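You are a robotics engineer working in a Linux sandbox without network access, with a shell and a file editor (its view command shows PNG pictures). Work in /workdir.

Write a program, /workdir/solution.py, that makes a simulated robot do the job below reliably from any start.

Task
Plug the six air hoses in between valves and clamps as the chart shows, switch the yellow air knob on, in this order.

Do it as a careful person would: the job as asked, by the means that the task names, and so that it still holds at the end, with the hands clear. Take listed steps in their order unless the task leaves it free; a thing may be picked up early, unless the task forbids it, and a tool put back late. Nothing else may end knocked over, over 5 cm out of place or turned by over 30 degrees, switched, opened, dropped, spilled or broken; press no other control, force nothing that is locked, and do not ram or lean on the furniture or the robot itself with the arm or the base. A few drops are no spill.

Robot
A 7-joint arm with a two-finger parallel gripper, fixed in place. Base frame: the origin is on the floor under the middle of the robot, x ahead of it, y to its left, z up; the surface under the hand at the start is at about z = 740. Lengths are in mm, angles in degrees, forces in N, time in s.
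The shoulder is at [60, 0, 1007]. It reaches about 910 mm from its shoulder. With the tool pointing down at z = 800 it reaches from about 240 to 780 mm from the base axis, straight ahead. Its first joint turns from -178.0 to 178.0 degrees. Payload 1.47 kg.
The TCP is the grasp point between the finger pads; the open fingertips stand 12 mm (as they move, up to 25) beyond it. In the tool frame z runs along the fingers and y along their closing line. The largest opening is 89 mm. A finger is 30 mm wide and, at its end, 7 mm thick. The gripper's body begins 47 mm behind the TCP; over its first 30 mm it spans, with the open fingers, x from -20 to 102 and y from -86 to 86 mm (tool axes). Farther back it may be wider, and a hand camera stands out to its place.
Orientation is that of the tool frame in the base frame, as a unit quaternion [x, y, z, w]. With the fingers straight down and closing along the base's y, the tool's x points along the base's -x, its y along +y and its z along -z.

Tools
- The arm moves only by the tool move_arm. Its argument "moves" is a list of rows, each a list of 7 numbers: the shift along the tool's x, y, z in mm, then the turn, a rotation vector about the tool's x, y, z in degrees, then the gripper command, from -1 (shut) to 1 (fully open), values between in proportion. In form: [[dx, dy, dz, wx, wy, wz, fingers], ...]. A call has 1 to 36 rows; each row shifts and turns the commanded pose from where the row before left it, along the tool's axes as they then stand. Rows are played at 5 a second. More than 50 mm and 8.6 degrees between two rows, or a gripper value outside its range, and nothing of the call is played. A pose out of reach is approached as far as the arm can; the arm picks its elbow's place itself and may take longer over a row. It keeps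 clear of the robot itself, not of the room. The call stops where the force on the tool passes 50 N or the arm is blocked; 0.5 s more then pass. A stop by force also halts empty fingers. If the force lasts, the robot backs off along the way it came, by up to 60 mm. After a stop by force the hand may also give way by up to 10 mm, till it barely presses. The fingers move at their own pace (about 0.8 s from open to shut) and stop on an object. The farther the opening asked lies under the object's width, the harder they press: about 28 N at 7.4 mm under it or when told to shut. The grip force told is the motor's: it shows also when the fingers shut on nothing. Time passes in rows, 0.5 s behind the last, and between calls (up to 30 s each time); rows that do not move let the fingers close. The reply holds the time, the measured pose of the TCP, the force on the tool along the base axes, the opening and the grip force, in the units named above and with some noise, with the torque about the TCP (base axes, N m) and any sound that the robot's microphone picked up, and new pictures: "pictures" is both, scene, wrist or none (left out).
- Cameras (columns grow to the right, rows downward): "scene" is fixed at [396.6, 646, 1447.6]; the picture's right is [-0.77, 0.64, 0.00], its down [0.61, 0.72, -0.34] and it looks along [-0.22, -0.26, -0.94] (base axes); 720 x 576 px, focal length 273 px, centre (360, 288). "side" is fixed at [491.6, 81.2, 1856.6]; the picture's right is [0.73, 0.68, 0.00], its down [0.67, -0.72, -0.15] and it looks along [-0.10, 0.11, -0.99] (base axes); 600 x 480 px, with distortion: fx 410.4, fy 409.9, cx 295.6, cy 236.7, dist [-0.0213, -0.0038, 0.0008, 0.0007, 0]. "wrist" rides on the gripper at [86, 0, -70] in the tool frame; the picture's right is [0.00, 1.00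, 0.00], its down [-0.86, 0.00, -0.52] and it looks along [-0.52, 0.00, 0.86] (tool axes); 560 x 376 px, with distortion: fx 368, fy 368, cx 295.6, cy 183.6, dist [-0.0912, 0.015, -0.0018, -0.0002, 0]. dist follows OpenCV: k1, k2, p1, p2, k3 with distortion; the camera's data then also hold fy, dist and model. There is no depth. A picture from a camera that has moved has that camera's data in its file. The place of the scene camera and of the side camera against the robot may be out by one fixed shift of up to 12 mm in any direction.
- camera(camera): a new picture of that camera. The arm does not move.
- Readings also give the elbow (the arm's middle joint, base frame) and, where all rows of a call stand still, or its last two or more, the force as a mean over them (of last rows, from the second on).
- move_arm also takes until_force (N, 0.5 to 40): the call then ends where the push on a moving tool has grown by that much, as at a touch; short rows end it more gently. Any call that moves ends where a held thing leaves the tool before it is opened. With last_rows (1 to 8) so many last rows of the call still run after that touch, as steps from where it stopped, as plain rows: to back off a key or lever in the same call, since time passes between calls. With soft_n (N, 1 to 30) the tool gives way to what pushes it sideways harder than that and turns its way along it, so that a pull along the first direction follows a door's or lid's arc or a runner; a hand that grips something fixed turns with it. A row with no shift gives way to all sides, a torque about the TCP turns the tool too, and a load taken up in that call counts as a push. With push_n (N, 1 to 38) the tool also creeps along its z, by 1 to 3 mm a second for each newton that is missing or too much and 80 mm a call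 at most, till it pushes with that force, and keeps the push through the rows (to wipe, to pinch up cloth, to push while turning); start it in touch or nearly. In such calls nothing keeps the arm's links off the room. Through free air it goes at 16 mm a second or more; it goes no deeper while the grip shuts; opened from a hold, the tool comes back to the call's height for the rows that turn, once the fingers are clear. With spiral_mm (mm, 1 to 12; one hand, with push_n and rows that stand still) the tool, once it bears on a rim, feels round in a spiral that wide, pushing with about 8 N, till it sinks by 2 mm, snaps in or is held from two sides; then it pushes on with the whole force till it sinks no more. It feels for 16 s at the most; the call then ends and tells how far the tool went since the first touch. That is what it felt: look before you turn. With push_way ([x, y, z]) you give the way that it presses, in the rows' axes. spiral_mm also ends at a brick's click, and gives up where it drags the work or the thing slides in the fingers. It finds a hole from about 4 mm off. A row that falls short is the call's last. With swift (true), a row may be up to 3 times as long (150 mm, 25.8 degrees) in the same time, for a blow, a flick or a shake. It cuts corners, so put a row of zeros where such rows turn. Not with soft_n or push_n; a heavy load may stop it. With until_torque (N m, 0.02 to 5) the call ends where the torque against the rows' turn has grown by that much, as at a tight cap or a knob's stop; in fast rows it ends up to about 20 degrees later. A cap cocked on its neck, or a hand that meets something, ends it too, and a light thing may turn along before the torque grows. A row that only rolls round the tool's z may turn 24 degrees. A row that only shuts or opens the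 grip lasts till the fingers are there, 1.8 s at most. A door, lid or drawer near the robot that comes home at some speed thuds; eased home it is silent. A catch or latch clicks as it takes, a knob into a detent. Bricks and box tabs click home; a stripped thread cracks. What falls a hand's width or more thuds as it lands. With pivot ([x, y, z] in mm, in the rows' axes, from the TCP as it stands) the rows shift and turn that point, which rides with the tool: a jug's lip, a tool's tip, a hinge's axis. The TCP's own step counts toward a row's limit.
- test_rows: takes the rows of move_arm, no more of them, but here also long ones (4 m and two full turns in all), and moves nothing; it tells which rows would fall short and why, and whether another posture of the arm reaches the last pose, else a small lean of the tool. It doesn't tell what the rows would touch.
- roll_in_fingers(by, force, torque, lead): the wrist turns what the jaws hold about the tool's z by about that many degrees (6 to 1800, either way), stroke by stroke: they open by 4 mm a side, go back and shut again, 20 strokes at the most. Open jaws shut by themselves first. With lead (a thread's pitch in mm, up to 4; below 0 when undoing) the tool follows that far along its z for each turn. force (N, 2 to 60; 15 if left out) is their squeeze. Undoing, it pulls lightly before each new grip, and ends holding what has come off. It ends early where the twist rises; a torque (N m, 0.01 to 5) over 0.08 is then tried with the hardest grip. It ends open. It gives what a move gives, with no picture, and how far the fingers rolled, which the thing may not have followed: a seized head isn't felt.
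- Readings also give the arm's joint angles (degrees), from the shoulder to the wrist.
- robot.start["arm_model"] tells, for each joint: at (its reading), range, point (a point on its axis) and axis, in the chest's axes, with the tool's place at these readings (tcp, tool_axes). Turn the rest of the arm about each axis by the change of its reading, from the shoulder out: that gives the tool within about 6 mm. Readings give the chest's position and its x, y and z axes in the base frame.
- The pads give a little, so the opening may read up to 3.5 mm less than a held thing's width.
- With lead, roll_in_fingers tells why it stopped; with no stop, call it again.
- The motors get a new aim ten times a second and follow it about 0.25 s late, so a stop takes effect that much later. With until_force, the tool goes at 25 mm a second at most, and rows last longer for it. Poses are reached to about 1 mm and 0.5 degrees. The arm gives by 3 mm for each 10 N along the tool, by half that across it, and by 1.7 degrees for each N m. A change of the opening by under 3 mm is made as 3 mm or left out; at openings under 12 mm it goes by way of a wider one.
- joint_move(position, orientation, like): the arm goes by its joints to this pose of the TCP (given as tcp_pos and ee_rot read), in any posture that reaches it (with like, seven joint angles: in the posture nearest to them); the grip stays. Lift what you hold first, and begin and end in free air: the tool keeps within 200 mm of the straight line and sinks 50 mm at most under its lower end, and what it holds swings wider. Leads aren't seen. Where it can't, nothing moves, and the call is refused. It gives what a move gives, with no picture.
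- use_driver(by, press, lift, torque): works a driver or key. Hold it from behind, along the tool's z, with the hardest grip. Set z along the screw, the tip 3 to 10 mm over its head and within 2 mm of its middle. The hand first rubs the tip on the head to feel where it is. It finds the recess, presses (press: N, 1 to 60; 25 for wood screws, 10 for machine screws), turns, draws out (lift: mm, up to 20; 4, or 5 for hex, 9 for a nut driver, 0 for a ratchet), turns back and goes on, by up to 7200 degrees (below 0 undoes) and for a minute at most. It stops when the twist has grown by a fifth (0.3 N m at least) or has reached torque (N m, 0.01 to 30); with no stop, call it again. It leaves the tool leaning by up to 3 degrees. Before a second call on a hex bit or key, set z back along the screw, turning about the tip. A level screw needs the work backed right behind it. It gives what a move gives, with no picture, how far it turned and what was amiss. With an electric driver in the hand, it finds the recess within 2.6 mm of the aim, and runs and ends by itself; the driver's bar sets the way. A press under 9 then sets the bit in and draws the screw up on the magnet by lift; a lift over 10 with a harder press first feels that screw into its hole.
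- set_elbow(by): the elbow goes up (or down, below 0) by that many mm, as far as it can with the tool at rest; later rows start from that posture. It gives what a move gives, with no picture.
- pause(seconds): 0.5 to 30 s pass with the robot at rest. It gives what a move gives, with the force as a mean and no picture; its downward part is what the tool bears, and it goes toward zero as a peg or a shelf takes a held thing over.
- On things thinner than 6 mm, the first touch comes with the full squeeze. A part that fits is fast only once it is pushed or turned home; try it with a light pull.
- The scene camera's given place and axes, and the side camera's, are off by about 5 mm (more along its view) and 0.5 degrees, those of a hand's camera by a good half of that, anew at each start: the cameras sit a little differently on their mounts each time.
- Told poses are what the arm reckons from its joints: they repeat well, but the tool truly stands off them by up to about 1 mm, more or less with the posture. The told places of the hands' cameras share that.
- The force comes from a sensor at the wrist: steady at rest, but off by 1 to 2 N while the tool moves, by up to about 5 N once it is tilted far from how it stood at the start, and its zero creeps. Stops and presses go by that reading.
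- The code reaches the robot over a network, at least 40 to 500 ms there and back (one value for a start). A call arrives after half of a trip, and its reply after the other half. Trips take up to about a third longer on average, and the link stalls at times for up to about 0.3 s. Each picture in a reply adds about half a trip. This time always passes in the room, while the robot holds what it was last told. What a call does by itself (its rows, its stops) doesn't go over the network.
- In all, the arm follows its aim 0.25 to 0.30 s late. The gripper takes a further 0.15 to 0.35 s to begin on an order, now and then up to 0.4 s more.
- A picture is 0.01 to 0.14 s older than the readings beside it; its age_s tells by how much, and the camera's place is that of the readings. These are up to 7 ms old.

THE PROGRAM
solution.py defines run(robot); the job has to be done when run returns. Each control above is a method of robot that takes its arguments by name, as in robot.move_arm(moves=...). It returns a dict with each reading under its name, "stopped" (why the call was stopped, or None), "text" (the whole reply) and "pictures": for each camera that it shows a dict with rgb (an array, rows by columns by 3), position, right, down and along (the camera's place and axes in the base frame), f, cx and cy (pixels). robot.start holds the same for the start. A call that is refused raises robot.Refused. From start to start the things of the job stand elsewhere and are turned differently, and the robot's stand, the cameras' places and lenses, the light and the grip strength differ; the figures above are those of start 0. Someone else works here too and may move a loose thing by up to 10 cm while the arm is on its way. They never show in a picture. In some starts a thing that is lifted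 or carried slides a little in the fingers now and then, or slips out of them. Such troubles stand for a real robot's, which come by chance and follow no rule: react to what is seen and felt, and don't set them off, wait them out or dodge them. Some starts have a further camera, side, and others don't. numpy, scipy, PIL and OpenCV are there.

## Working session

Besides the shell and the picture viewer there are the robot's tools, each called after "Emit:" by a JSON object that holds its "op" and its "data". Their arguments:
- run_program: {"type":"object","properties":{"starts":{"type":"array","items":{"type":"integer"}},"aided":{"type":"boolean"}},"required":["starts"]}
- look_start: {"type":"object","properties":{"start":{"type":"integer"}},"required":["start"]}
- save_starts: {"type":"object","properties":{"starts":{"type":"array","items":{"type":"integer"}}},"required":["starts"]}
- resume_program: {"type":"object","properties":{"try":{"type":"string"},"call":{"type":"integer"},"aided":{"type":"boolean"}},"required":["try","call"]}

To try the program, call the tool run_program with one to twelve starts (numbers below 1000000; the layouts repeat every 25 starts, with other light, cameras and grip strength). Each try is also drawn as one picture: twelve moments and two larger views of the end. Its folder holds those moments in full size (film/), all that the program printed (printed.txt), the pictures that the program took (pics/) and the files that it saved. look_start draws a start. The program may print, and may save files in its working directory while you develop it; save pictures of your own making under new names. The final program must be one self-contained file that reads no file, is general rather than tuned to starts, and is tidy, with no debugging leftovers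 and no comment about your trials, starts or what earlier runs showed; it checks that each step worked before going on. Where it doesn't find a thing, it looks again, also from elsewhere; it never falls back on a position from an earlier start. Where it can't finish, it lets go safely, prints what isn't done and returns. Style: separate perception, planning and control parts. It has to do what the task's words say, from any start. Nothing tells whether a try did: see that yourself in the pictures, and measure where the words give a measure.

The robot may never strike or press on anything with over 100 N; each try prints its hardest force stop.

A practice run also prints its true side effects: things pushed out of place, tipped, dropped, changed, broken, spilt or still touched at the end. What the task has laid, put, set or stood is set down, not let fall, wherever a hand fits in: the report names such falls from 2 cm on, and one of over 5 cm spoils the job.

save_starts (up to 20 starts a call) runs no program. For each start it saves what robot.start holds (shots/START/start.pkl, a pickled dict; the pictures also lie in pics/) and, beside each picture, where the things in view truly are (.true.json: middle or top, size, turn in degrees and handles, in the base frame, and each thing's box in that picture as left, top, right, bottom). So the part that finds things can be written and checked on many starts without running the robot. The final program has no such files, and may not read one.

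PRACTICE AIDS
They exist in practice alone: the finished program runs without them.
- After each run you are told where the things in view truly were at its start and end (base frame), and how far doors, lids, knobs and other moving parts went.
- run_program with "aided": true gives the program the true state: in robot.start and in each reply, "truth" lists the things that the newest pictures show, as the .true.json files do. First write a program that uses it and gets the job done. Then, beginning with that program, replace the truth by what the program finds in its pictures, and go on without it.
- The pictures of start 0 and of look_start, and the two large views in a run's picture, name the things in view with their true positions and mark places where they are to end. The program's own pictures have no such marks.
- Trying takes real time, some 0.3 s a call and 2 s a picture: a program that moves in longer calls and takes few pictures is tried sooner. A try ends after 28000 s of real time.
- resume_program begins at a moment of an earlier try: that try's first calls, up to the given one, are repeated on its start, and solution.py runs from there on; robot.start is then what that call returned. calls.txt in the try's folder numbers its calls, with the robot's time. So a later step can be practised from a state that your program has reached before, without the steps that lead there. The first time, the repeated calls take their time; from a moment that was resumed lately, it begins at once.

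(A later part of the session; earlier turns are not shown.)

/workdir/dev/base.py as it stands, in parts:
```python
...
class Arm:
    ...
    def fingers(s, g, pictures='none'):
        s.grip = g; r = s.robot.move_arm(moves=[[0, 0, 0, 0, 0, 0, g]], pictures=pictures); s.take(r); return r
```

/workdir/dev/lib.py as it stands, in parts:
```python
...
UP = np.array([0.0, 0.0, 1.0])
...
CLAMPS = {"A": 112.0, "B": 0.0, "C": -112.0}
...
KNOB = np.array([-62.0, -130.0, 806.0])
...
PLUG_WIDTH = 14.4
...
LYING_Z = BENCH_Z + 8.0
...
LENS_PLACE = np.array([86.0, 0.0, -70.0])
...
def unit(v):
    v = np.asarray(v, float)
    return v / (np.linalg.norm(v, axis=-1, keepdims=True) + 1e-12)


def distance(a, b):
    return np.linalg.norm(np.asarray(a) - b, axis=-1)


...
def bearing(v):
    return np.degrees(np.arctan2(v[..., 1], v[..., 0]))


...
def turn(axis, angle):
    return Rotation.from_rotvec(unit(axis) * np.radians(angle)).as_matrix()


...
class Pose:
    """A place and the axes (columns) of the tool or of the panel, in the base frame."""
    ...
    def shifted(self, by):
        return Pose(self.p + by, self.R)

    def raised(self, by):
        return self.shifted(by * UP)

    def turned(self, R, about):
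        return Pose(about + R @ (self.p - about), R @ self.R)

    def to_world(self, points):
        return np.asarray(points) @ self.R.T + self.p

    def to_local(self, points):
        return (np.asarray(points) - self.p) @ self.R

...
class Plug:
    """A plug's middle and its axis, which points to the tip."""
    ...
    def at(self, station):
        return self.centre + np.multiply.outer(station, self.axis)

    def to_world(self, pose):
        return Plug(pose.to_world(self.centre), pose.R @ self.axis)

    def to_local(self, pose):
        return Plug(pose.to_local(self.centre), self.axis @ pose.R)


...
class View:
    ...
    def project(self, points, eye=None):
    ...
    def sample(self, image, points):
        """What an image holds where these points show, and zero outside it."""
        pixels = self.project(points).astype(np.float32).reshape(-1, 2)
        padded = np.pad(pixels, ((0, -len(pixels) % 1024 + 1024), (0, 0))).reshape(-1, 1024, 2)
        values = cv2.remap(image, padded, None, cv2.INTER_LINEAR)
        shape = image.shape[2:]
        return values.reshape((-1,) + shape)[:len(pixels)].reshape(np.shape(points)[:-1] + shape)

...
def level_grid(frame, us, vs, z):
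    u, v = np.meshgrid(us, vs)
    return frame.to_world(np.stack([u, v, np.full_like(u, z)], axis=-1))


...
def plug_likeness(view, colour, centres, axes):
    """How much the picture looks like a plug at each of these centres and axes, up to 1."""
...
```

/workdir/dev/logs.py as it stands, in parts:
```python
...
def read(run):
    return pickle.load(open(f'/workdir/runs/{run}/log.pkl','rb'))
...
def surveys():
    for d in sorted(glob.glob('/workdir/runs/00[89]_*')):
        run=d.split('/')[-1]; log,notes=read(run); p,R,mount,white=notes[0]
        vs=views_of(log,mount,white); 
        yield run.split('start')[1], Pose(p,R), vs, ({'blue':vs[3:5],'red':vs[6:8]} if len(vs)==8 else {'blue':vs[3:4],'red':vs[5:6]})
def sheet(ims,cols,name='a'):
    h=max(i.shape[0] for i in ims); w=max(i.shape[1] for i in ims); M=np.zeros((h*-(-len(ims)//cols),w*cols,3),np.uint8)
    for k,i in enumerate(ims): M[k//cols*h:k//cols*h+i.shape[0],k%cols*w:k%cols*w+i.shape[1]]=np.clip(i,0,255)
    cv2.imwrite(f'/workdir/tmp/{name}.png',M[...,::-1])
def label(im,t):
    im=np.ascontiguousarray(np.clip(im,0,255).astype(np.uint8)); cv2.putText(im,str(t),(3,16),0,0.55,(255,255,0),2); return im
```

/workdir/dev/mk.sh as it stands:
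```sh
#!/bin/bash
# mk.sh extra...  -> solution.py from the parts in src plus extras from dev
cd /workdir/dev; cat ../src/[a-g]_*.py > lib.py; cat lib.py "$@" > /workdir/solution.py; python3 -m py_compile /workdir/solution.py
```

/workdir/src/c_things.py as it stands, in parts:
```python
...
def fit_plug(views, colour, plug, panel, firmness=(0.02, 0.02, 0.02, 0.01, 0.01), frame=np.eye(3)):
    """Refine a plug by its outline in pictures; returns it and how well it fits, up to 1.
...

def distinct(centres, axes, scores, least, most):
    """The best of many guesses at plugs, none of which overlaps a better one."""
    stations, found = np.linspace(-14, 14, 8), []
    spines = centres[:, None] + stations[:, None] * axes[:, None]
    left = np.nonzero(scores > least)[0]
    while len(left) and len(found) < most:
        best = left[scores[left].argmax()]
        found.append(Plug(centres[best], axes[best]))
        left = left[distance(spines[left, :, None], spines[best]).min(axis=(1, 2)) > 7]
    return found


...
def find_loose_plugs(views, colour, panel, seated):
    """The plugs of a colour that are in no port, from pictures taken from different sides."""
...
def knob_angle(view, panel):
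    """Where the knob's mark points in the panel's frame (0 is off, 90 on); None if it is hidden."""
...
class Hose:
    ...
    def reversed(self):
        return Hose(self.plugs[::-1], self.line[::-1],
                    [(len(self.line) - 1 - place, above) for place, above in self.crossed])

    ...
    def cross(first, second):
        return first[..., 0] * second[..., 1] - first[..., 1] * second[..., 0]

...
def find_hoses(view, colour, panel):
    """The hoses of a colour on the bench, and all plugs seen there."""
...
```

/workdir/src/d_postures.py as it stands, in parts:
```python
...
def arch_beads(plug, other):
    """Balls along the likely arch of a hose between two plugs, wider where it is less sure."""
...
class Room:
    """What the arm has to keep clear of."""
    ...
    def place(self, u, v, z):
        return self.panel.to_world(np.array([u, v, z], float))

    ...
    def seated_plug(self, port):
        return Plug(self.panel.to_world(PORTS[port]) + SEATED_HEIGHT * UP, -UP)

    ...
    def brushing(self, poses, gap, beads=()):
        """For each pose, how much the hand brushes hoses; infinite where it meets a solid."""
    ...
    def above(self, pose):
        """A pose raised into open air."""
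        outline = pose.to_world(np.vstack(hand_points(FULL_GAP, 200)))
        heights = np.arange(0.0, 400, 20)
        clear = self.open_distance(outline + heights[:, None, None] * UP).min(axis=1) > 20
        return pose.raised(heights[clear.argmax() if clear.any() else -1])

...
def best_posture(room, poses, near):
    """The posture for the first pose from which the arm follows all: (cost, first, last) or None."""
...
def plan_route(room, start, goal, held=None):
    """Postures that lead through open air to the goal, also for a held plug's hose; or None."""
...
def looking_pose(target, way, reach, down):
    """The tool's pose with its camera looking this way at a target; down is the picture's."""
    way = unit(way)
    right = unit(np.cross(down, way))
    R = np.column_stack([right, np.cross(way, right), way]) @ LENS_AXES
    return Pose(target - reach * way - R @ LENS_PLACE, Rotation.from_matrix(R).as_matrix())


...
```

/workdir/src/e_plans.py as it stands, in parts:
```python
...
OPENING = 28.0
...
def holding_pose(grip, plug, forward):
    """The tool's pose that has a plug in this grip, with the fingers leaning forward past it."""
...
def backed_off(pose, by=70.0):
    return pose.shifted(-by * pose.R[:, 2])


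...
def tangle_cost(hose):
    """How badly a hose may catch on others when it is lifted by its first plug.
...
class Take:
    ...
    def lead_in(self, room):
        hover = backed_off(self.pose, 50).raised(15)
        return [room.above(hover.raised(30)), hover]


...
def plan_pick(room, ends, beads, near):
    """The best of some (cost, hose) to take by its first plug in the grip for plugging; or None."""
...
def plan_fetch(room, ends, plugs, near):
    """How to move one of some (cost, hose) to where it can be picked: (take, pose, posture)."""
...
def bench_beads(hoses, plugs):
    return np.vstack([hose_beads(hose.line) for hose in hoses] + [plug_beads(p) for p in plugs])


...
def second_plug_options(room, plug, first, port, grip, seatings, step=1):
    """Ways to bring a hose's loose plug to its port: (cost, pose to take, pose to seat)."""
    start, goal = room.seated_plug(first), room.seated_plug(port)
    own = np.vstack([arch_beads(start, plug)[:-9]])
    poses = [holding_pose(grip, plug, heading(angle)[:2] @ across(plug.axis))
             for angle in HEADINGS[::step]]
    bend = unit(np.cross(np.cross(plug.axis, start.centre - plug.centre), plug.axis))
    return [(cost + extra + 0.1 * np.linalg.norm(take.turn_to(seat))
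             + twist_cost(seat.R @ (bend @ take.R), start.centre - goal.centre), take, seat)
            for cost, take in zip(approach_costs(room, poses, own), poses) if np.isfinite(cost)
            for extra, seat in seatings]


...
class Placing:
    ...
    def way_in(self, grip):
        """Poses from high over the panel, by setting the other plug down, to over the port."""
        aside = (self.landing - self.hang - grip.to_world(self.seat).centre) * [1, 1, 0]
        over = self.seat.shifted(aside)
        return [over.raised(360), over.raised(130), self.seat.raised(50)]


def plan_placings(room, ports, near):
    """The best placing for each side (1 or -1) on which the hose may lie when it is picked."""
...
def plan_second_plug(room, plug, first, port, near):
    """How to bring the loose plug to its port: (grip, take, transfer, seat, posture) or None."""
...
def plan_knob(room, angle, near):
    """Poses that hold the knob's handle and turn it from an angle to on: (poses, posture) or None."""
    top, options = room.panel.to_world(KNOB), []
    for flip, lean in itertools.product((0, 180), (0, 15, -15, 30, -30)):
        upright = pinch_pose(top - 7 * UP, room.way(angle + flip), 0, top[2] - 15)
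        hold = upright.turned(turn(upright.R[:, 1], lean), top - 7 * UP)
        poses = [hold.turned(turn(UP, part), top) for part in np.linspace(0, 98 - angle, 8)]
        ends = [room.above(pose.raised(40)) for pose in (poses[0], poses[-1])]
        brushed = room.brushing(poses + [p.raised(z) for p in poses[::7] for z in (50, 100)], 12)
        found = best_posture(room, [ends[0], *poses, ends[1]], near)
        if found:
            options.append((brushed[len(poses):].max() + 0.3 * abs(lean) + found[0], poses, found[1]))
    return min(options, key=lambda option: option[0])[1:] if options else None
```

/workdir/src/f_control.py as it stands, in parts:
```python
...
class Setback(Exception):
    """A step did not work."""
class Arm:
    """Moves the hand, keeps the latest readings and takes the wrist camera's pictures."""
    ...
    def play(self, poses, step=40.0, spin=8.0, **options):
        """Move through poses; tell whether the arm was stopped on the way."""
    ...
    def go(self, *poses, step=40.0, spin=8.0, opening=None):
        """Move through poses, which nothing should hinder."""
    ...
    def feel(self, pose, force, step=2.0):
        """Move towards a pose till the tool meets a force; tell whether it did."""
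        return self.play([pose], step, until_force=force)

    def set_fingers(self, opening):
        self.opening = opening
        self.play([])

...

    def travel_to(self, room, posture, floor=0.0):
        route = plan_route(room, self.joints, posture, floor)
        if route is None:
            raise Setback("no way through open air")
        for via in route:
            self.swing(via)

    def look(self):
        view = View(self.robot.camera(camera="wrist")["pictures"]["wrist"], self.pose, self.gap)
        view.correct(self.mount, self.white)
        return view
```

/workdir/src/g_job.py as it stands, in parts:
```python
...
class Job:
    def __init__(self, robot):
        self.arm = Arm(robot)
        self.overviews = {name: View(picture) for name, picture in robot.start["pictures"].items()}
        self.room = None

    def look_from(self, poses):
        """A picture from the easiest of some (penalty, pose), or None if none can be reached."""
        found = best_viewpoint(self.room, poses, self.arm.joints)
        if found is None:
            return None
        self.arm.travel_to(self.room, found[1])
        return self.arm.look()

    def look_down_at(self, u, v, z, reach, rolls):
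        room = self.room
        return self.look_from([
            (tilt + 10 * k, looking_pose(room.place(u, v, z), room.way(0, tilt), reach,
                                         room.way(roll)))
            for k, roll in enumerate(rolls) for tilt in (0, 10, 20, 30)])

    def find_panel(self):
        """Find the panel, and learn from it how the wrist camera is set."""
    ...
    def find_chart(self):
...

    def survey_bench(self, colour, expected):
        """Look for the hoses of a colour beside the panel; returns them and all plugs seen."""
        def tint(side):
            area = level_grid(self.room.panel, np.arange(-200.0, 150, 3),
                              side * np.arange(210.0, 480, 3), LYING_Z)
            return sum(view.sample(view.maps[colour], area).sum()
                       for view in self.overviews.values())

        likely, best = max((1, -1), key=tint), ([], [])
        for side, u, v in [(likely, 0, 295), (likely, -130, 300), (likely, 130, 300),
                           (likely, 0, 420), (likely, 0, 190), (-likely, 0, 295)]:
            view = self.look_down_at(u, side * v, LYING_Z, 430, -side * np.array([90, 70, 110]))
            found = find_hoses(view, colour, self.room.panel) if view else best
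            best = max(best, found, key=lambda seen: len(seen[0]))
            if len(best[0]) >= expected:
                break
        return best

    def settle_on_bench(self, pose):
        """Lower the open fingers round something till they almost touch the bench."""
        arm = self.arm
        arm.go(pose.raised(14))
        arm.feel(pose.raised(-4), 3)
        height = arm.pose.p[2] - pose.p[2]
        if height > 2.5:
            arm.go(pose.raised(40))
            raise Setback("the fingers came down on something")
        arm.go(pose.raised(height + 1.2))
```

```bash
cd /workdir/src; python3 - <<'E'
s=open('e_plans.py').read()
s=s.replace('''        brushed = room.brushing(poses + [p.raised(z) for p in poses[::7] for z in (50, 100)], 12)
''','''        brushed = room.brushing([pose.raised(z) for pose in poses for z in (25, 80)], OPENING).max()
''').replace("options.append((brushed[len(poses):].max() + 0.3","options.append((brushed + 0.3")
s=s.replace("own = np.vstack([arch_beads(start, plug)[:-9]])","own = arch_beads(start, plug)[:-9]")
open('e_plans.py','w').write(s)
s=open('f_control.py').read()
a=s.index('    def travel_to'); b=s.index('    def look(')
s=s[:a]+'''    def travel_to(self, room, posture, held=None):
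        route = (plan_route(room, self.joints, posture, held)
                 or plan_route(room, self.joints, posture))
        if route is None:
            raise Setback("no way through open air")
        for via in route:
            self.swing(via)

    def shut_on(self, width):
        """Shut the fingers, and check that they hold something this wide."""
        self.set_fingers(0.0)
        if not width - 3.6 < self.gap < width + 3:
            raise Setback(f"the fingers shut to {self.gap:.0f} mm instead of {width:.0f} mm")

    def settle_on_bench(self, pose):
        """Lower the fingers round something till they almost touch the bench; tell how far off it is."""
        self.go(pose.raised(14))
        self.feel(pose.raised(-4), 3)
        height = self.pose.p[2] - pose.p[2]
        if height > 2.5:
            raise Setback("the fingers came down on something")
        self.go(pose.raised(height + 1.2))
        return height + 1.0

    def push_home(self, seat):
        """Push the held plug into a port, feeling along for the hole; tell whether it snapped in."""
        forward = unit(seat.R[:, 2] * [1, 1, 0])
        for along, aside in ((0, 0), (2.5, 0), (-2.5, 0), (5, 0), (-5, 0), (0, 2.5), (0, -2.5)):
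            aim = seat.shifted(along * forward + aside * seat.R[:, 1])
            self.go(aim.raised(20), step=15)
            self.feel(aim.raised(6), 9)
            if self.pose.p[2] - aim.p[2] < 10.5:
                self.feel(self.pose.raised(-22), 27, step=1.5)
                return "snap" in str(self.reply.get("heard"))
            self.go(self.pose.raised(7))
        raise Setback("the plug did not find its port")

    def holds_fast(self):
        """Try the held plug with a light pull."""
        rest = self.force[2]
        self.go(self.pose.raised(1.5))
        fast = self.feel(self.pose.raised(9), 7, step=1.5)
        return fast

'''+s[b:]
open('f_control.py','w').write(s)
s=open('g_job.py').read()
s=s[:s.index('    def settle_on_bench')]
s+='''    def grasp_on_bench(self, colour, take):
        """Take hold of a hose and lift it; returns its first plug in the tool's frame."""
        arm, room, plug, pose = self.arm, self.room, take.hose.plugs[0], take.pose
        arm.travel_to(room, take.posture)
        arm.go(take.lead_in(room)[-1], opening=take.opening)
        if take.width == PLUG_WIDTH:
            seen, fit = fit_plug([arm.look()], colour, plug, room.panel, (0.02, 0.02, 5, 0.01, 1))
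            if fit < 0.55 or distance(seen.centre, plug.centre) > 8:
                raise Setback("the hose is not where it was seen")
            swing = turn(UP, bearing(seen.axis) - bearing(plug.axis))
            pose = pose.turned(swing, plug.centre).shifted((seen.centre - plug.centre) * [1, 1, 0])
            plug = seen
        bench = arm.settle_on_bench(pose)
        arm.shut_on(take.width)
        held = Plug(plug.centre + bench * UP, plug.axis).to_local(arm.pose)
        arm.go(pose.raised(80), take.top, step=22)
        return held

    def set_down(self, pose, opening):
        arm = self.arm
        arm.go(pose.raised(12), step=22)
        arm.feel(pose.raised(-4), 3)
        arm.set_fingers(opening)
        arm.go(self.room.above(pose.raised(90)))

    def pick_hose(self, colour, placings, left):
        """Pick a hose for plugging, moving it first where need be: (grip, placing)."""
        arm, room = self.arm, self.room
        least = min(placing.cost for placing in placings.values())
        for moved in range(4):
            hoses, plugs = self.survey_bench(colour, left)
            if not hoses:
                raise Setback(f"no {colour} hose was found")
            ends = [(placings[end.side].cost - least if end.side in placings else 100.0, end)
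                    for hose in hoses for end in (hose, hose.reversed())]
            suited = [(cost, end) for cost, end in ends if cost < 15 + 20 * moved]
            take = plan_pick(room, suited, bench_beads(hoses, plugs), arm.joints)
            if take:
                held = self.grasp_on_bench(colour, take)
                return pinched(held), placings[take.hose.side]
            fetch = plan_fetch(room, ends, plugs, arm.joints)
            if fetch is None:
                raise Setback(f"no {colour} hose can be taken")
            take, down, posture = fetch
            held = self.grasp_on_bench(colour, take)
            arm.travel_to(room, posture, held)
            self.set_down(down, take.width + 14)
        raise Setback(f"no {colour} hose came to lie so that it can be picked")

    def seat_plug(self, colour, port, grip, seat):
        """Put the plug that is held over its port into it, and let go."""
        arm, room = self.arm, self.room
        seen, fit = fit_held_plug(arm.look(), colour, grip, room.panel)
        if fit < 0.5:
            raise Setback("the plug does not lie well in the fingers")
        seat = holding_pose(seen, room.seated_plug(port), seat.R[:, 2])
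        snapped = arm.push_home(seat)
        fast = arm.holds_fast()
        print(port, snapped, fast)
        if not fast:
            raise Setback("the plug did not hold in its port")
        room.seated.add(port)
        arm.set_fingers(OPENING)
        self.withdraw()

    def withdraw(self):
        out = backed_off(self.arm.pose)
        self.arm.go(out, self.room.above(out), step=25)

    def plug_in_first(self, colour, ports, left):
        arm, room = self.arm, self.room
        placings = plan_placings(room, ports, arm.joints)
        if not placings:
            raise Setback("the ports cannot be reached")
        half = np.sign(room.panel.to_local(arm.pose.p)[1])
        grip, placing = self.pick_hose(colour, placings, left)
        way = placing.way_in(grip)
        out = backed_off(placing.seat)
        posture = best_posture(room, way + [placing.seat, out, room.above(out)], arm.joints)[1]
        half = np.sign(room.panel.to_local(arm.pose.p)[1])
        beside = Pose(room.place(-40, half * 290, way[0].p[2]), way[0].R)
        entry = best_posture(room, [beside], posture)
        if entry:
            arm.travel_to(room, entry[1], grip)
        arm.travel_to(room, posture, grip)
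        arm.go(*way[1:], step=18)
        room.loose_end = placing.landing
        self.seat_plug(colour, placing.port, grip, placing.seat)

    def look_round(self, place, angle, reach=320):
        """A picture of a place from about this side of it, or None."""
        room = self.room
        return self.look_from([
            (abs(off) + 0.5 * abs(tilt - 45),
             looking_pose(place, room.way(angle + off, tilt), reach, room.way(angle + off + roll)))
            for off in (0, 20, -20) for tilt in (45, 30) for roll in (0, 70, -70)])

    def find_loose_end(self, colour):
        """The plug of a half plugged hose, and the pictures that show it."""
        room, views = self.room, []
        u, v, _ = room.panel.to_local(room.loose_end)
        inward = bearing(np.array([200 - u, -2 * v]))
        for off in (-35, 35, 0, -80, 80):
            view = self.look_round(room.loose_end, inward + off)
            views += [view] if view else []
            plugs = find_loose_plugs(views, colour, room.panel, room.seated) if views[1:] else []
            plugs = [plug for plug in plugs if distance(plug.centre, room.loose_end) < 90]
            if plugs:
                return min(plugs, key=lambda plug: distance(plug.centre, room.loose_end)), views
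        raise Setback("the loose plug was not found")

    def plug_in_second(self, colour, first, port):
        arm, room = self.arm, self.room
        plug, views = self.find_loose_end(colour)
        room.loose_end = plug.centre
        plan = plan_second_plug(room, plug, first, port, arm.joints)
        if plan is None:
            raise Setback("the loose plug cannot be taken")
        grip, take, transfer, seat, posture = plan
        arm.travel_to(room, posture)
        arm.go(backed_off(take), opening=OPENING, step=30)
        plug, fit = fit_plug(views + [arm.look()], colour, plug, room.panel)
        take = holding_pose(grip, plug, take.R[:, 2])
        arm.go(backed_off(take, 30), step=15)
        if arm.feel(take, 4, step=5):
            raise Setback("the fingers met something")
        arm.look()
        arm.shut_on(PLUG_WIDTH)
        grip = pinched(plug.to_local(arm.pose))
        arm.go(*transfer, step=18, spin=6)
        self.seat_plug(colour, port, grip, seat)
        room.loose_end = None
        room.arches[first, port] = arch_beads(room.seated_plug(first), room.seated_plug(port))

    def connect(self, colour, ports, left):
        room = self.room
        self.plug_in_first(colour, ports, left)
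        first, port = ports if ports[0] in room.seated else ports[::-1]
        self.plug_in_second(colour, first, port)

    def read_knob(self):
        for u, v in ((0, 0), (-30, -30), (30, -30)):
            view = self.look_down_at(KNOB[0] + u, KNOB[1] + v, KNOB[2], 300, (90, 45, 135, 180))
            angle = knob_angle(view, self.room.panel) if view else None
            if angle is not None:
                return angle
        raise Setback("the knob was not seen")

    def switch_on(self):
        arm, room = self.arm, self.room
        for _ in range(3):
            angle = self.read_knob()
            print("knob", angle)
            if angle > 80:
                return
            plan = plan_knob(room, angle, arm.joints)
            if plan is None:
                raise Setback("the knob cannot be reached")
            poses, posture = plan
            arm.travel_to(room, posture)
            arm.go(poses[0].raised(30), opening=OPENING, step=30)
            if arm.feel(poses[0], 5, step=5):
                raise Setback("the fingers met something")
            arm.shut_on(10.5)
            arm.play(poses[1:], spin=3, until_torque=0.8)
            arm.set_fingers(OPENING)
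            arm.go(room.above(arm.pose.raised(40)), step=25)
        raise Setback("the knob did not turn")

    def do(self):
        self.find_panel()
        chart = self.find_chart()
        links = sorted(chart.items(), key=lambda link: (abs(CLAMPS[link[1]]), -CLAMPS[link[1]]))
        for done, (valve, clamp) in enumerate(links):
            for colour in ("blue", "red"):
                self.connect(colour, ((valve, colour), (clamp, colour)), len(links) - done)
        self.switch_on()


def run(robot):
    try:
        Job(robot).do()
    except Setback as setback:
        print("Not done:", setback)
'''
open('g_job.py','w').write(s)
s=open('c_things.py').read()
s=s.replace('''def distinct(''','''def pinched(plug):
    """A plug in the tool's frame, once the pads have centred it."""
    return Plug(plug.centre * [1, 0, 1], unit(plug.axis * [1, 0, 1]))


def fit_held_plug(view, colour, grip, panel):
    """How a plug lies in the fingers, and how well that fits the picture."""
    sight = unit(grip.centre - LENS_PLACE)
    frame = view.hand.R @ np.column_stack([sight, np.cross([0, 1, 0], sight), [0, 1, 0]])
    plug, fit = fit_plug([view], colour, grip.to_world(view.hand), panel, (2, 0.05, 2, 1, 2), frame)
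    return plug.to_local(view.hand), fit


def distinct(''')
open('c_things.py','w').write(s)
E
cd ../dev; cat > tap.py <<'E'

# ---- dev only ----
import pickle, time, traceback
NOTES = []
class Tap:
    def __init__(s, robot):
        s._r = robot; s.start = robot.start; s.Refused = robot.Refused; s.log = [('start', {}, robot.start)]; s.t0 = time.time()
    def __getattr__(s, name):
        f = getattr(s._r, name)
        def call(**kw):
            try: r = f(**kw)
            except s.Refused as e:
                s.log.append((name, kw, {'refused': str(e)})); print('REFUSED', name, str(e)[:100]); raise
            s.log.append((name, kw, r)); return r
        return call
def _plain(x, d=0):
    if isinstance(x, View): return ('view', getattr(x, 'call', None))
    if isinstance(x, Room): return ('room', _plain(x.panel), set(x.seated), dict(x.arches), x.loose_end, x.cameras)
    if hasattr(x, '__dataclass_fields__'): return (type(x).__name__, {k: _plain(getattr(x, k)) for k in x.__dataclass_fields__})
    if isinstance(x, (list, tuple)): return type(x)(_plain(v) for v in x)
    if isinstance(x, dict): return {k: _plain(v) for k, v in x.items()}
    if isinstance(x, set): return set(x)
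    if isinstance(x, (Job, Arm)): return None
    return x
_depth = [0]
def _spy(f, name, deep=True):
    def g(*a, **k):
        n = len(TAP.log); args = _plain(a); t = time.process_time(); _depth[0] += deep
        try: r = f(*a, **k)
        except Setback as e:
            NOTES.append((name, n, args, ('Setback', str(e)), len(TAP.log))); raise
        finally: _depth[0] -= deep
        if not _depth[0]: NOTES.append((name, n, args, _plain(r), len(TAP.log)))
        return r
    return g
for _n in 'fit_panel plate_white read_chart find_hoses fit_plug fit_held_plug find_loose_plugs knob_angle plan_pick plan_fetch plan_placings plan_second_plug plan_knob'.split() + globals().get('SPIED', []):
    if _n in globals(): globals()[_n] = _spy(globals()[_n], _n)
for _c in (Job, Arm):
    for _n in 'grasp_on_bench set_down seat_plug plug_in_first plug_in_second switch_on push_home holds_fast recover shut_on'.split():
        if hasattr(_c, _n): setattr(_c, _n, _spy(getattr(_c, _n), _n, False))
_look = Arm.look
def _l(self):
    v = _look(self); v.call = len(TAP.log) - 1; return v
Arm.look = _l
_run = run
def run(robot):
    global TAP
    TAP = t = Tap(robot)
    try: _run(t)
    except Exception: print(traceback.format_exc()[-900:])
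    finally:
        last = [r for _, _, r in t.log if 'time_s' in r][-1]
        print('real %.0f cpu %.0f robot %.0f calls %d' % (time.time() - t.t0, time.process_time(), last['time_s'], len(t.log)))
        pickle.dump((t.log, NOTES), open('log.pkl', 'wb'))
E
./mk.sh tap.py; python3 - <<'E'
from logs import *
import time
# regression of lying-plug search with the new marks, and planning of picks/fetches on the surveys
for s,P,vs,by in surveys():
    room=Room(P,[[0,0,5000]]); out=[]
    for colour,views in by.items():
        hoses,plugs=find_hoses(views[0],colour,P); t=time.time()
        ends=[(0.,e) for h in hoses for e in (h,h.reversed())]; q=np.array([30,0,0,90,0,90,0.])
        tk=plan_pick(room,ends,bench_beads(hoses,plugs),q)
        f=plan_fetch(room,ends,plugs,q)
        out.append('%s %d/%d tidy %d pick %d fetch %s %.1fs'%(colour,len(hoses),len(plugs),sum(h.untwisted for h in hoses),tk is not None, f and (f[0].width,tangle_cost(f[0].hose),P.to_local(f[1].p)[:2].round().tolist()),time.time()-t))
    print(s,*out,sep=' | ')
E
```

```text
1 | blue 3/6 tidy 3 pick 1 fetch (14.4, 0.0, [-8.0, 298.0]) 2.1s | red 3/6 tidy 3 pick 0 fetch (14.4, 0.0, [-8.0, -298.0]) 4.1s
13 | blue 3/6 tidy 3 pick 1 fetch (14.4, 0.0, [-31.0, 520.0]) 2.2s | red 3/6 tidy 3 pick 1 fetch (14.4, 0.0, [65.0, -225.0]) 9.7s
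17 | blue 3/6 tidy 3 pick 1 fetch (14.4, 0.0, [-80.0, 544.0]) 2.1s | red 3/6 tidy 2 pick 0 fetch (14.4, 0.0, [-81.0, -345.0]) 4.9s
8 | blue 3/6 tidy 2 pick 0 fetch (14.4, 0.0, [-53.0, 368.0]) 2.0s | red 3/6 tidy 3 pick 1 fetch (14.4, 0.0, [-31.0, -455.0]) 2.4s
0 | blue 3/6 tidy 3 pick 1 fetch (14.4, 0.0, [-104.0, 493.0]) 2.1s | red 3/6 tidy 3 pick 0 fetch (14.4, 0.0, [-8.0, -223.0]) 3.2s
15 | blue 3/6 tidy 3 pick 0 fetch (14.4, 0.0, [20.0, 281.0]) 2.1s | red 3/6 tidy 3 pick 0 fetch (14.4, 0.0, [72.0, -252.0]) 3.1s
19 | blue 3/6 tidy 3 pick 1 fetch (14.4, 0.0, [-7.0, 246.0]) 2.1s | red 3/6 tidy 2 pick 1 fetch (14.4, 0.0, [-81.0, -369.0]) 2.3s
2 | blue 3/6 tidy 2 pick 1 fetch (14.4, 0.0, [-30.0, 344.0]) 2.1s | red 3/6 tidy 3 pick 0 fetch (14.4, 0.0, [-81.0, -280.0]) 2.3s
20 | blue 2/5 tidy 1 pick 1 fetch (14.4, 0.0, [-6.0, 520.0]) 1.3s | red 3/6 tidy 2 pick 0 fetch (14.4, 0.0, [-7.0, -246.0]) 2.2s
21 | blue 3/6 tidy 3 pick 1 fetch (14.4, 0.0, [-6.0, 270.0]) 2.1s | red 3/6 tidy 3 pick 1 fetch (14.4, 0.0, [-55.0, -415.0]) 2.8s
22 | blue 2/5 tidy 2 pick 1 fetch (14.4, 0.0, [-8.0, 298.0]) 1.4s | red 2/5 tidy 2 pick 1 fetch (14.4, 0.0, [-57.0, -321.0]) 1.4s
23 | blue 2/5 tidy 2 pick 1 fetch (14.4, 0.0, [17.0, 222.0]) 1.3s | red 3/6 tidy 3 pick 1 fetch (14.4, 0.0, [-7.0, -246.0]) 4.1s
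24 | blue 3/6 tidy 3 pick 1 fetch (14.4, 0.0, [-8.0, 223.0]) 3.2s | red 3/6 tidy 3 pick 1 fetch (14.4, 0.0, [-80.0, -256.0]) 2.7s
31 | blue 2/5 tidy 2 pick 0 fetch (14.4, np.float64(20.0), [-27.0, 367.0]) 0.9s | red 2/5 tidy 2 pick 0 fetch (14.4, np.float64(20.0), [-53.0, -368.0]) 1.1s
4 | blue 3/6 tidy 3 pick 1 fetch (14.4, 0.0, [-31.0, 470.0]) 2.3s | red 2/5 tidy 2 pick 1 fetch (14.4, 0.0, [-32.0, -245.0]) 1.8s
9 | blue 3/6 tidy 3 pick 1 fetch (14.4, 0.0, [-8.0, 224.0]) 2.2s | red 2/5 tidy 2 pick 1 fetch (14.4, 0.0, [-7.0, -246.0]) 2.3s
```

```bash
cd /workdir/dev; python3 - <<'E'
from logs import *
ims=[]
for s,P,vs,by in surveys():
    for colour,views in by.items():
        v=views[0]
        hoses,plugs=find_hoses(v,colour,P)
        if len(hoses)<3:
            im=np.ascontiguousarray(v.rgb.astype(np.uint8))
            for p in plugs:
                a,b=v.project(p.at(np.array([-20.,23]))).astype(int); cv2.line(im,tuple(a.tolist()),tuple(b.tolist()),(0,255,0),1)
            sc=[round(float(plug_likeness(v,colour,p.centre[None],p.axis[None])[0]),2) for p in plugs]
            print(s,colour,sc)
            ims.append(label(im,s))
sheet(ims,3)
E
```

```text
20 blue [1.0, 1.0, 1.0, 1.0, 0.99]
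22 blue [1.0, 1.0, 1.0, 1.0, 0.99]
22 red [1.0, 1.0, 1.0, 1.0, 0.99]
23 blue [1.0, 1.0, 1.0, 1.0, 0.99]
31 blue [1.0, 0.99, 0.98, 0.97, 0.8]
31 red [1.0, 1.0, 0.98, 0.98, 0.94]
4 red [1.0, 1.0, 1.0, 1.0, 0.92]
9 red [1.0, 1.0, 1.0, 0.99, 0.9]
```

View /workdir/tmp/a.png

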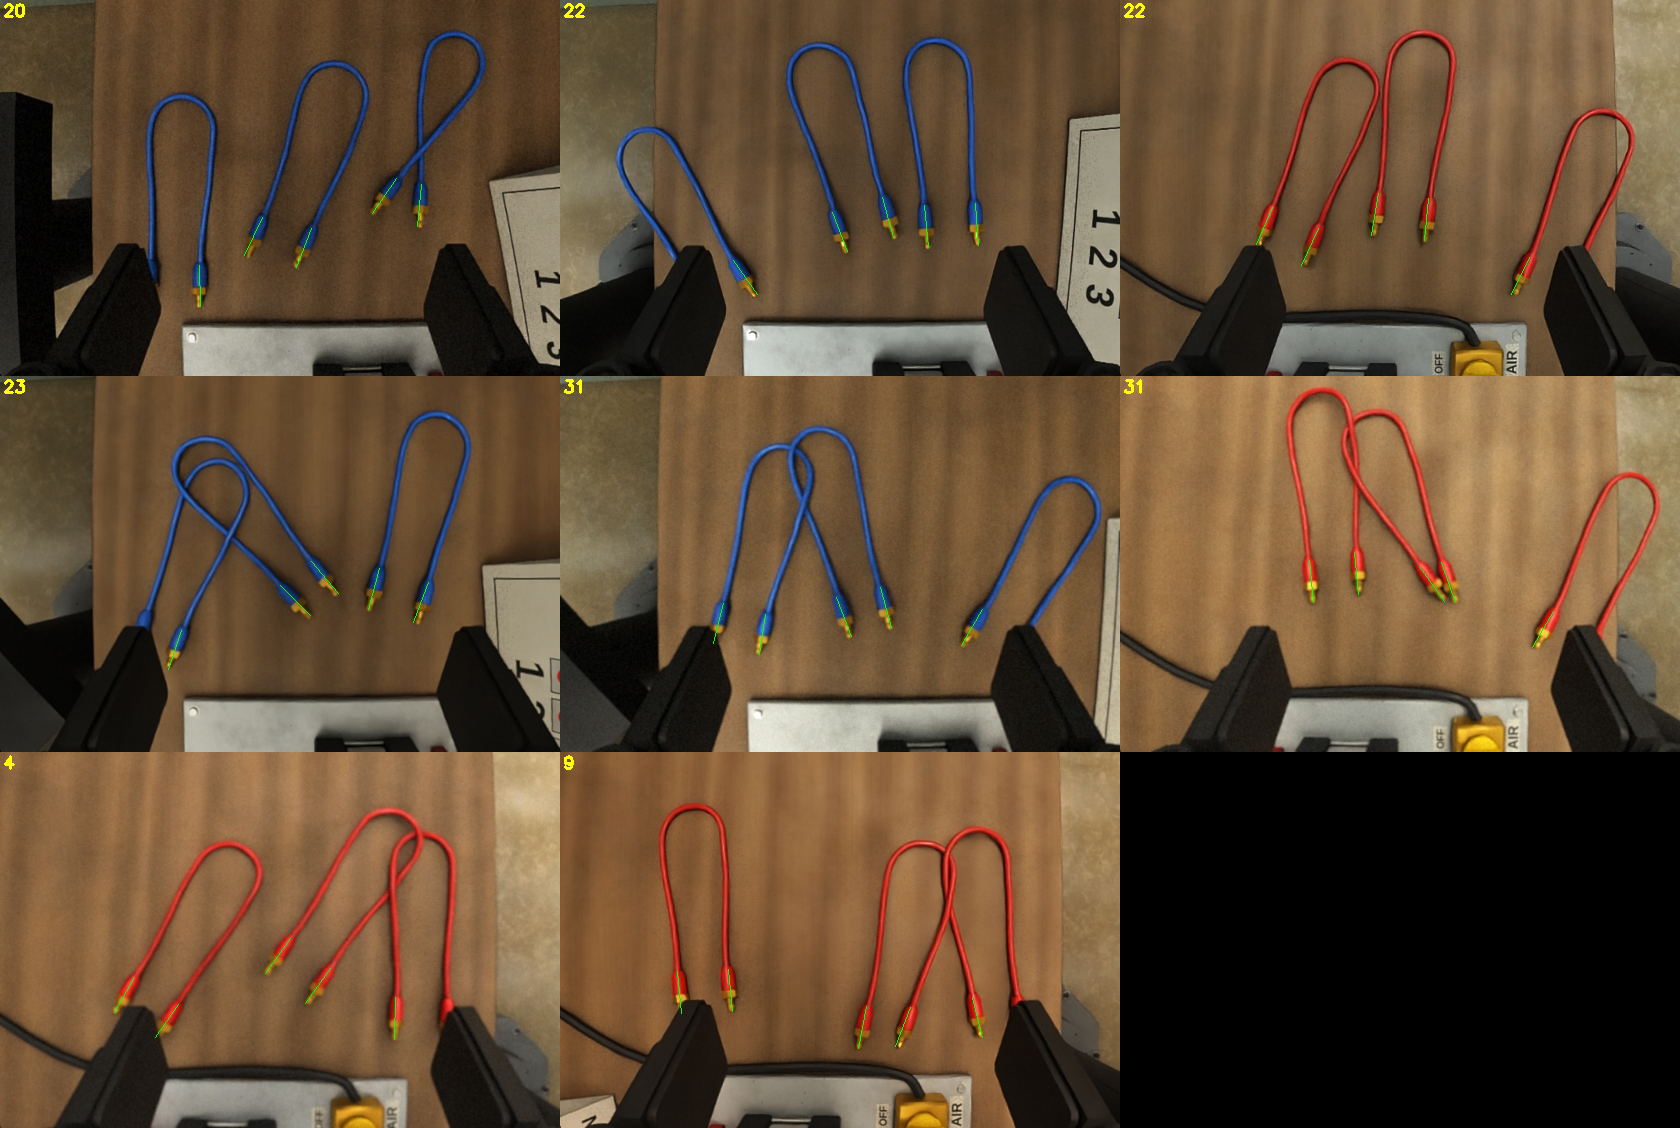

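```bash
cd /workdir/src; python3 - <<'E'
s=open('g_job.py').read()
a=s.index('    def survey_bench'); b=s.index('    def grasp_on_bench')
s=s[:a]+'''    def survey_bench(self, colour, expected):
        """Look for the hoses of a colour beside the panel; returns them and all plugs seen."""
        def tint(side):
            area = level_grid(self.room.panel, np.arange(-200.0, 150, 3),
                              side * np.arange(210.0, 480, 3), LYING_Z)
            return sum(view.sample(view.maps[colour], area).sum()
                       for view in self.overviews.values())

        likely, best = max((1, -1), key=tint), ([], [])
        spots = [(u, likely * v) for u, v in ((0, 275), (-40, 380), (-130, 290), (130, 290),
                                              (0, 190), (0, 470), (0, -275))]
        for u, v in self.last_seen.get(colour, []) + spots:
            view = self.look_down_at(u, v, LYING_Z, 460, -np.sign(v) * np.array([90, 70, 110]))
            found = find_hoses(view, colour, self.room.panel) if view else best
            best = max(best, found, key=lambda seen: (len(seen[0]), len(seen[1])))
            if len(best[0]) >= expected:
                break
        return best

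    def remember(self, colour, points):
        """Aim the next look for a colour's hoses at these points, clear of the fingers."""
        local = self.room.panel.to_local(points)
        u, v, _ = (local.min(axis=0) + local.max(axis=0)) / 2
        self.last_seen[colour] = [(u, v - 65 * np.sign(v))]

'''+s[b:]
s=s.replace("        self.room = None\n","        self.room = None\n        self.last_seen = {}\n")
s=s.replace('''            take, down, posture = fetch
''','''            take, down, posture = fetch
            self.remember(colour, np.vstack([down.p] + [hose.line for hose in hoses]))
''')
s=s.replace('''        half = np.sign(room.panel.to_local(arm.pose.p)[1])
        grip, placing''','''        grip, placing''')
open('g_job.py','w').write(s)
s=open('f_control.py').read()
s=s.replace('''        rest = self.force[2]
        self.go(self.pose.raised(1.5))
        fast = self.feel(self.pose.raised(9), 7, step=1.5)
        return fast
''','''        self.go(self.pose.raised(1.5))
        return self.feel(self.pose.raised(9), 7, step=1.5)
''')
open('f_control.py','w').write(s)
E
cd ../dev; ./mk.sh tap.py
```

```text
(no output)
```

Emit:
{"op": "run_program", "data": {"starts": [0,1,15,17], "aided": true}}

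```text
start 0: the program ran to its end; ended at 66 s after 32 calls; force stops 0; side effects: hs blue1 b is still touched; picture: runs/011_start0/film.png
truly, at the start (base frame, mm): blue air hose middle [123.0, 468.0, 744.0]; blue hose plug middle [221.0, 406.0, 748.0], turned -54.0 degrees; blue hose plug middle [238.0, 455.0, 748.0], turned 25.0 degrees; blue air hose middle [276.0, 537.0, 746.0]; blue hose plug middle [333.0, 434.0, 748.0], turned -115.0 degrees; blue hose plug middle [369.0, 471.0, 748.0], turned -138.0 degrees; blue air hose middle [303.0, 601.0, 746.0]; blue hose plug middle [402.0, 543.0, 749.0], turned -145.0 degrees; blue hose plug middle [413.0, 572.0, 748.0], turned -88.0 degrees; red air hose middle [672.0, -39.0, 744.0]; red hose plug middle [573.0, 20.0, 748.0], turned 2.0 degrees; red hose plug middle [609.0, 58.0, 748.0], turned -84.0 degrees; red air hose middle [767.0, 29.0, 744.0]; red hose plug middle [662.0, 74.0, 748.0], turned 17.0 degrees; red hose plug middle [690.0, 117.0, 748.0], turned -65.0 degrees; red air hose middle [851.0, 70.0, 744.0]
truly, at the end (base frame, mm): blue air hose middle [518.0, 294.0, 893.0]; blue hose plug middle [495.0, 316.0, 771.0], turned -70.0 degrees; blue hose plug middle [451.0, 306.0, 817.0], turned -47.0 degrees; blue air hose middle [276.0, 537.0, 746.0]; blue hose plug middle [333.0, 434.0, 748.0], turned -115.0 degrees; blue hose plug middle [369.0, 471.0, 748.0], turned -138.0 degrees; blue air hose middle [303.0, 601.0, 746.0]; blue hose plug middle [402.0, 543.0, 749.0], turned -145.0 degrees; blue hose plug middle [413.0, 572.0, 748.0], turned -88.0 degrees; red air hose middle [672.0, -39.0, 744.0]; red hose plug middle [573.0, 20.0, 748.0], turned 2.0 degrees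; red hose plug middle [609.0, 58.0, 748.0], turned -84.0 degrees; red air hose middle [767.0, 29.0, 744.0]; red hose plug middle [662.0, 74.0, 748.0], turned 17.0 degrees; red hose plug middle [690.0, 117.0, 748.0], turned -65.0 degrees; red air hose middle [851.0, 70.0, 744.0]
REFUSED joint_move it found no way there; nothing moved
('1', 'blue') False False
Not done: the plug did not hold in its port
real 136 cpu 5 robot 66 calls 33

start 1: the program ran to its end; ended at 14 s after 12 calls; force stops 0; side effects: none; picture: runs/011_start1/film.png
truly, at the start (base frame, mm): blue air hose middle [55.0, 512.0, 744.0]; blue hose plug middle [91.0, 402.0, 748.0], turned -93.0 degrees; blue hose plug middle [136.0, 429.0, 748.0], turned -14.0 degrees; blue air hose middle [145.0, 606.0, 744.0]; blue hose plug middle [173.0, 494.0, 748.0], turned -98.0 degrees; blue hose plug middle [219.0, 517.0, 748.0], turned -19.0 degrees; blue air hose middle [217.0, 671.0, 744.0]; blue hose plug middle [254.0, 561.0, 748.0], turned -93.0 degrees; blue hose plug middle [298.0, 588.0, 748.0], turned -14.0 degrees; red air hose middle [625.0, 5.0, 744.0]; red hose plug middle [513.0, 27.0, 748.0], turned 29.0 degrees; red hose plug middle [532.0, 75.0, 748.0], turned -44.0 degrees; red air hose middle [680.0, 84.0, 744.0]; red hose plug middle [575.0, 136.0, 748.0], turned -13.0 degrees; red hose plug middle [610.0, 175.0, 748.0], turned -90.0 degrees; red air hose middle [767.0, 155.0, 744.0]
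truly, at the end (base frame, mm): blue air hose middle [55.0, 512.0, 744.0]; blue hose plug middle [91.0, 402.0, 748.0], turned -93.0 degrees; blue hose plug middle [136.0, 429.0, 748.0], turned -14.0 degrees; blue air hose middle [145.0, 606.0, 744.0]; blue hose plug middle [173.0, 494.0, 748.0], turned -98.0 degrees; blue hose plug middle [219.0, 517.0, 748.0], turned -19.0 degrees; blue air hose middle [217.0, 671.0, 744.0]; blue hose plug middle [254.0, 561.0, 748.0], turned -93.0 degrees; blue hose plug middle [298.0, 588.0, 748.0], turned -14.0 degrees; red air hose middle [625.0, 5.0, 744.0]; red hose plug middle [513.0, 27.0, 748.0], turned 29.0 degrees; red hose plug middle [532.0, 75.0, 748.0], turned -44.0 degrees; red air hose middle [680.0, 84.0, 744.0]; red hose plug middle [575.0, 136.0, 748.0], turned -13.0 degrees; red hose plug middle [610.0, 175.0, 748.0], turned -90.0 degrees; red air hose middle [767.0, 155.0, 744.0]
REFUSED joint_move it found no way there; nothing moved
REFUSED joint_move it found no way there; nothing moved
REFUSED joint_move it found no way there; nothing moved
REFUSED joint_move it found no way there; nothing moved
Not done: a joint move was refused: it found no way there; nothing moved
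real 25 cpu 2 robot 14 calls 13

start 15: the program ran to its end; ended at 89 s after 44 calls; force stops 0; side effects: none; picture: runs/011_start15/film.png
truly, at the start (base frame, mm): blue air hose middle [105.0, 502.0, 746.0]; blue hose plug middle [187.0, 419.0, 748.0], turned 16.0 degrees; blue hose plug middle [199.0, 446.0, 749.0], turned 94.0 degrees; blue air hose middle [131.0, 552.0, 746.0]; blue hose plug middle [241.0, 516.0, 748.0], turned 76.0 degrees; blue hose plug middle [244.0, 552.0, 748.0], turned 31.0 degrees; blue air hose middle [274.0, 683.0, 744.0]; blue hose plug middle [339.0, 588.0, 748.0], turned -78.0 degrees; blue hose plug middle [374.0, 626.0, 748.0], turned 2.0 degrees; red air hose middle [609.0, 44.0, 746.0]; red hose plug middle [502.0, 81.0, 748.0], turned 49.0 degrees; red hose plug middle [517.0, 114.0, 748.0], turned 62.0 degrees; red air hose middle [657.0, 65.0, 746.0]; red hose plug middle [609.0, 166.0, 749.0], turned 72.0 degrees; red hose plug middle [639.0, 180.0, 748.0], turned -11.0 degrees; red air hose middle [776.0, 137.0, 744.0]
truly, at the end (base frame, mm): blue air hose middle [105.0, 502.0, 746.0]; blue hose plug middle [187.0, 419.0, 748.0], turned 16.0 degrees; blue hose plug middle [199.0, 446.0, 749.0], turned 94.0 degrees; blue air hose middle [131.0, 551.0, 746.0]; blue hose plug middle [241.0, 516.0, 748.0], turned 77.0 degrees; blue hose plug middle [243.0, 545.0, 748.0], turned 10.0 degrees; blue air hose middle [404.0, 424.0, 896.0]; blue hose plug middle [380.0, 377.0, 799.0], turned 135.0 degrees; blue hose plug middle [409.0, 431.0, 773.0], turned 145.0 degrees; red air hose middle [609.0, 44.0, 746.0]; red hose plug middle [502.0, 81.0, 748.0], turned 49.0 degrees; red hose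 plug middle [517.0, 114.0, 748.0], turned 62.0 degrees; red air hose middle [657.0, 65.0, 746.0]; red hose plug middle [609.0, 166.0, 749.0], turned 72.0 degrees; red hose plug middle [639.0, 180.0, 748.0], turned -11.0 degrees; red air hose middle [776.0, 137.0, 744.0]
('1', 'blue') True True
Not done: the loose plug was not found
real 181 cpu 8 robot 89 calls 45

start 17: the program ran to its end; ended at 75 s after 34 calls; force stops 0; side effects: none; picture: runs/011_start17/film.png
truly, at the start (base frame, mm): blue air hose middle [335.0, 182.0, 744.0]; blue hose plug middle [296.0, 73.0, 748.0], turned -131.0 degrees; blue hose plug middle [348.0, 67.0, 748.0], turned -52.0 degrees; blue air hose middle [510.0, 203.0, 746.0]; blue hose plug middle [418.0, 133.0, 748.0], turned 141.0 degrees; blue hose plug middle [470.0, 90.0, 748.0], turned 149.0 degrees; blue air hose middle [551.0, 212.0, 746.0]; blue hose plug middle [557.0, 99.0, 749.0], turned 95.0 degrees; blue hose plug middle [595.0, 105.0, 748.0], turned -117.0 degrees; red air hose middle [389.0, -496.0, 744.0]; red hose plug middle [312.0, -408.0, 748.0], turned -29.0 degrees; red hose plug middle [352.0, -389.0, 748.0], turned -68.0 degrees; red air hose middle [472.0, -485.0, 745.0]; red hose plug middle [429.0, -382.0, 748.0], turned 93.0 degrees; red hose plug middle [470.0, -379.0, 749.0], turned 67.0 degrees; red air hose middle [565.0, -526.0, 744.0]
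truly, at the end (base frame, mm): blue air hose middle [453.0, -159.0, 893.0]; blue hose plug middle [467.0, -156.0, 773.0], turned -114.0 degrees; blue hose plug middle [435.0, -102.0, 802.0], turned -92.0 degrees; blue air hose middle [510.0, 203.0, 746.0]; blue hose plug middle [418.0, 133.0, 748.0], turned 141.0 degrees; blue hose plug middle [470.0, 90.0, 748.0], turned 149.0 degrees; blue air hose middle [551.0, 212.0, 746.0]; blue hose plug middle [557.0, 99.0, 749.0], turned 95.0 degrees; blue hose plug middle [595.0, 105.0, 748.0], turned -117.0 degrees; red air hose middle [389.0, -496.0, 744.0]; red hose plug middle [312.0, -408.0, 748.0], turned -29.0 degrees; red hose plug middle [352.0, -389.0, 748.0], turned -68.0 degrees; red air hose middle [472.0, -485.0, 745.0]; red hose plug middle [429.0, -382.0, 748.0], turned 93.0 degrees; red hose plug middle [470.0, -379.0, 749.0], turned 67.0 degrees; red air hose middle [565.0, -526.0, 744.0]
REFUSED joint_move it found no way there; nothing moved
('1', 'blue') True True
Not done: the loose plug was not found
real 147 cpu 5 robot 75 calls 35
```

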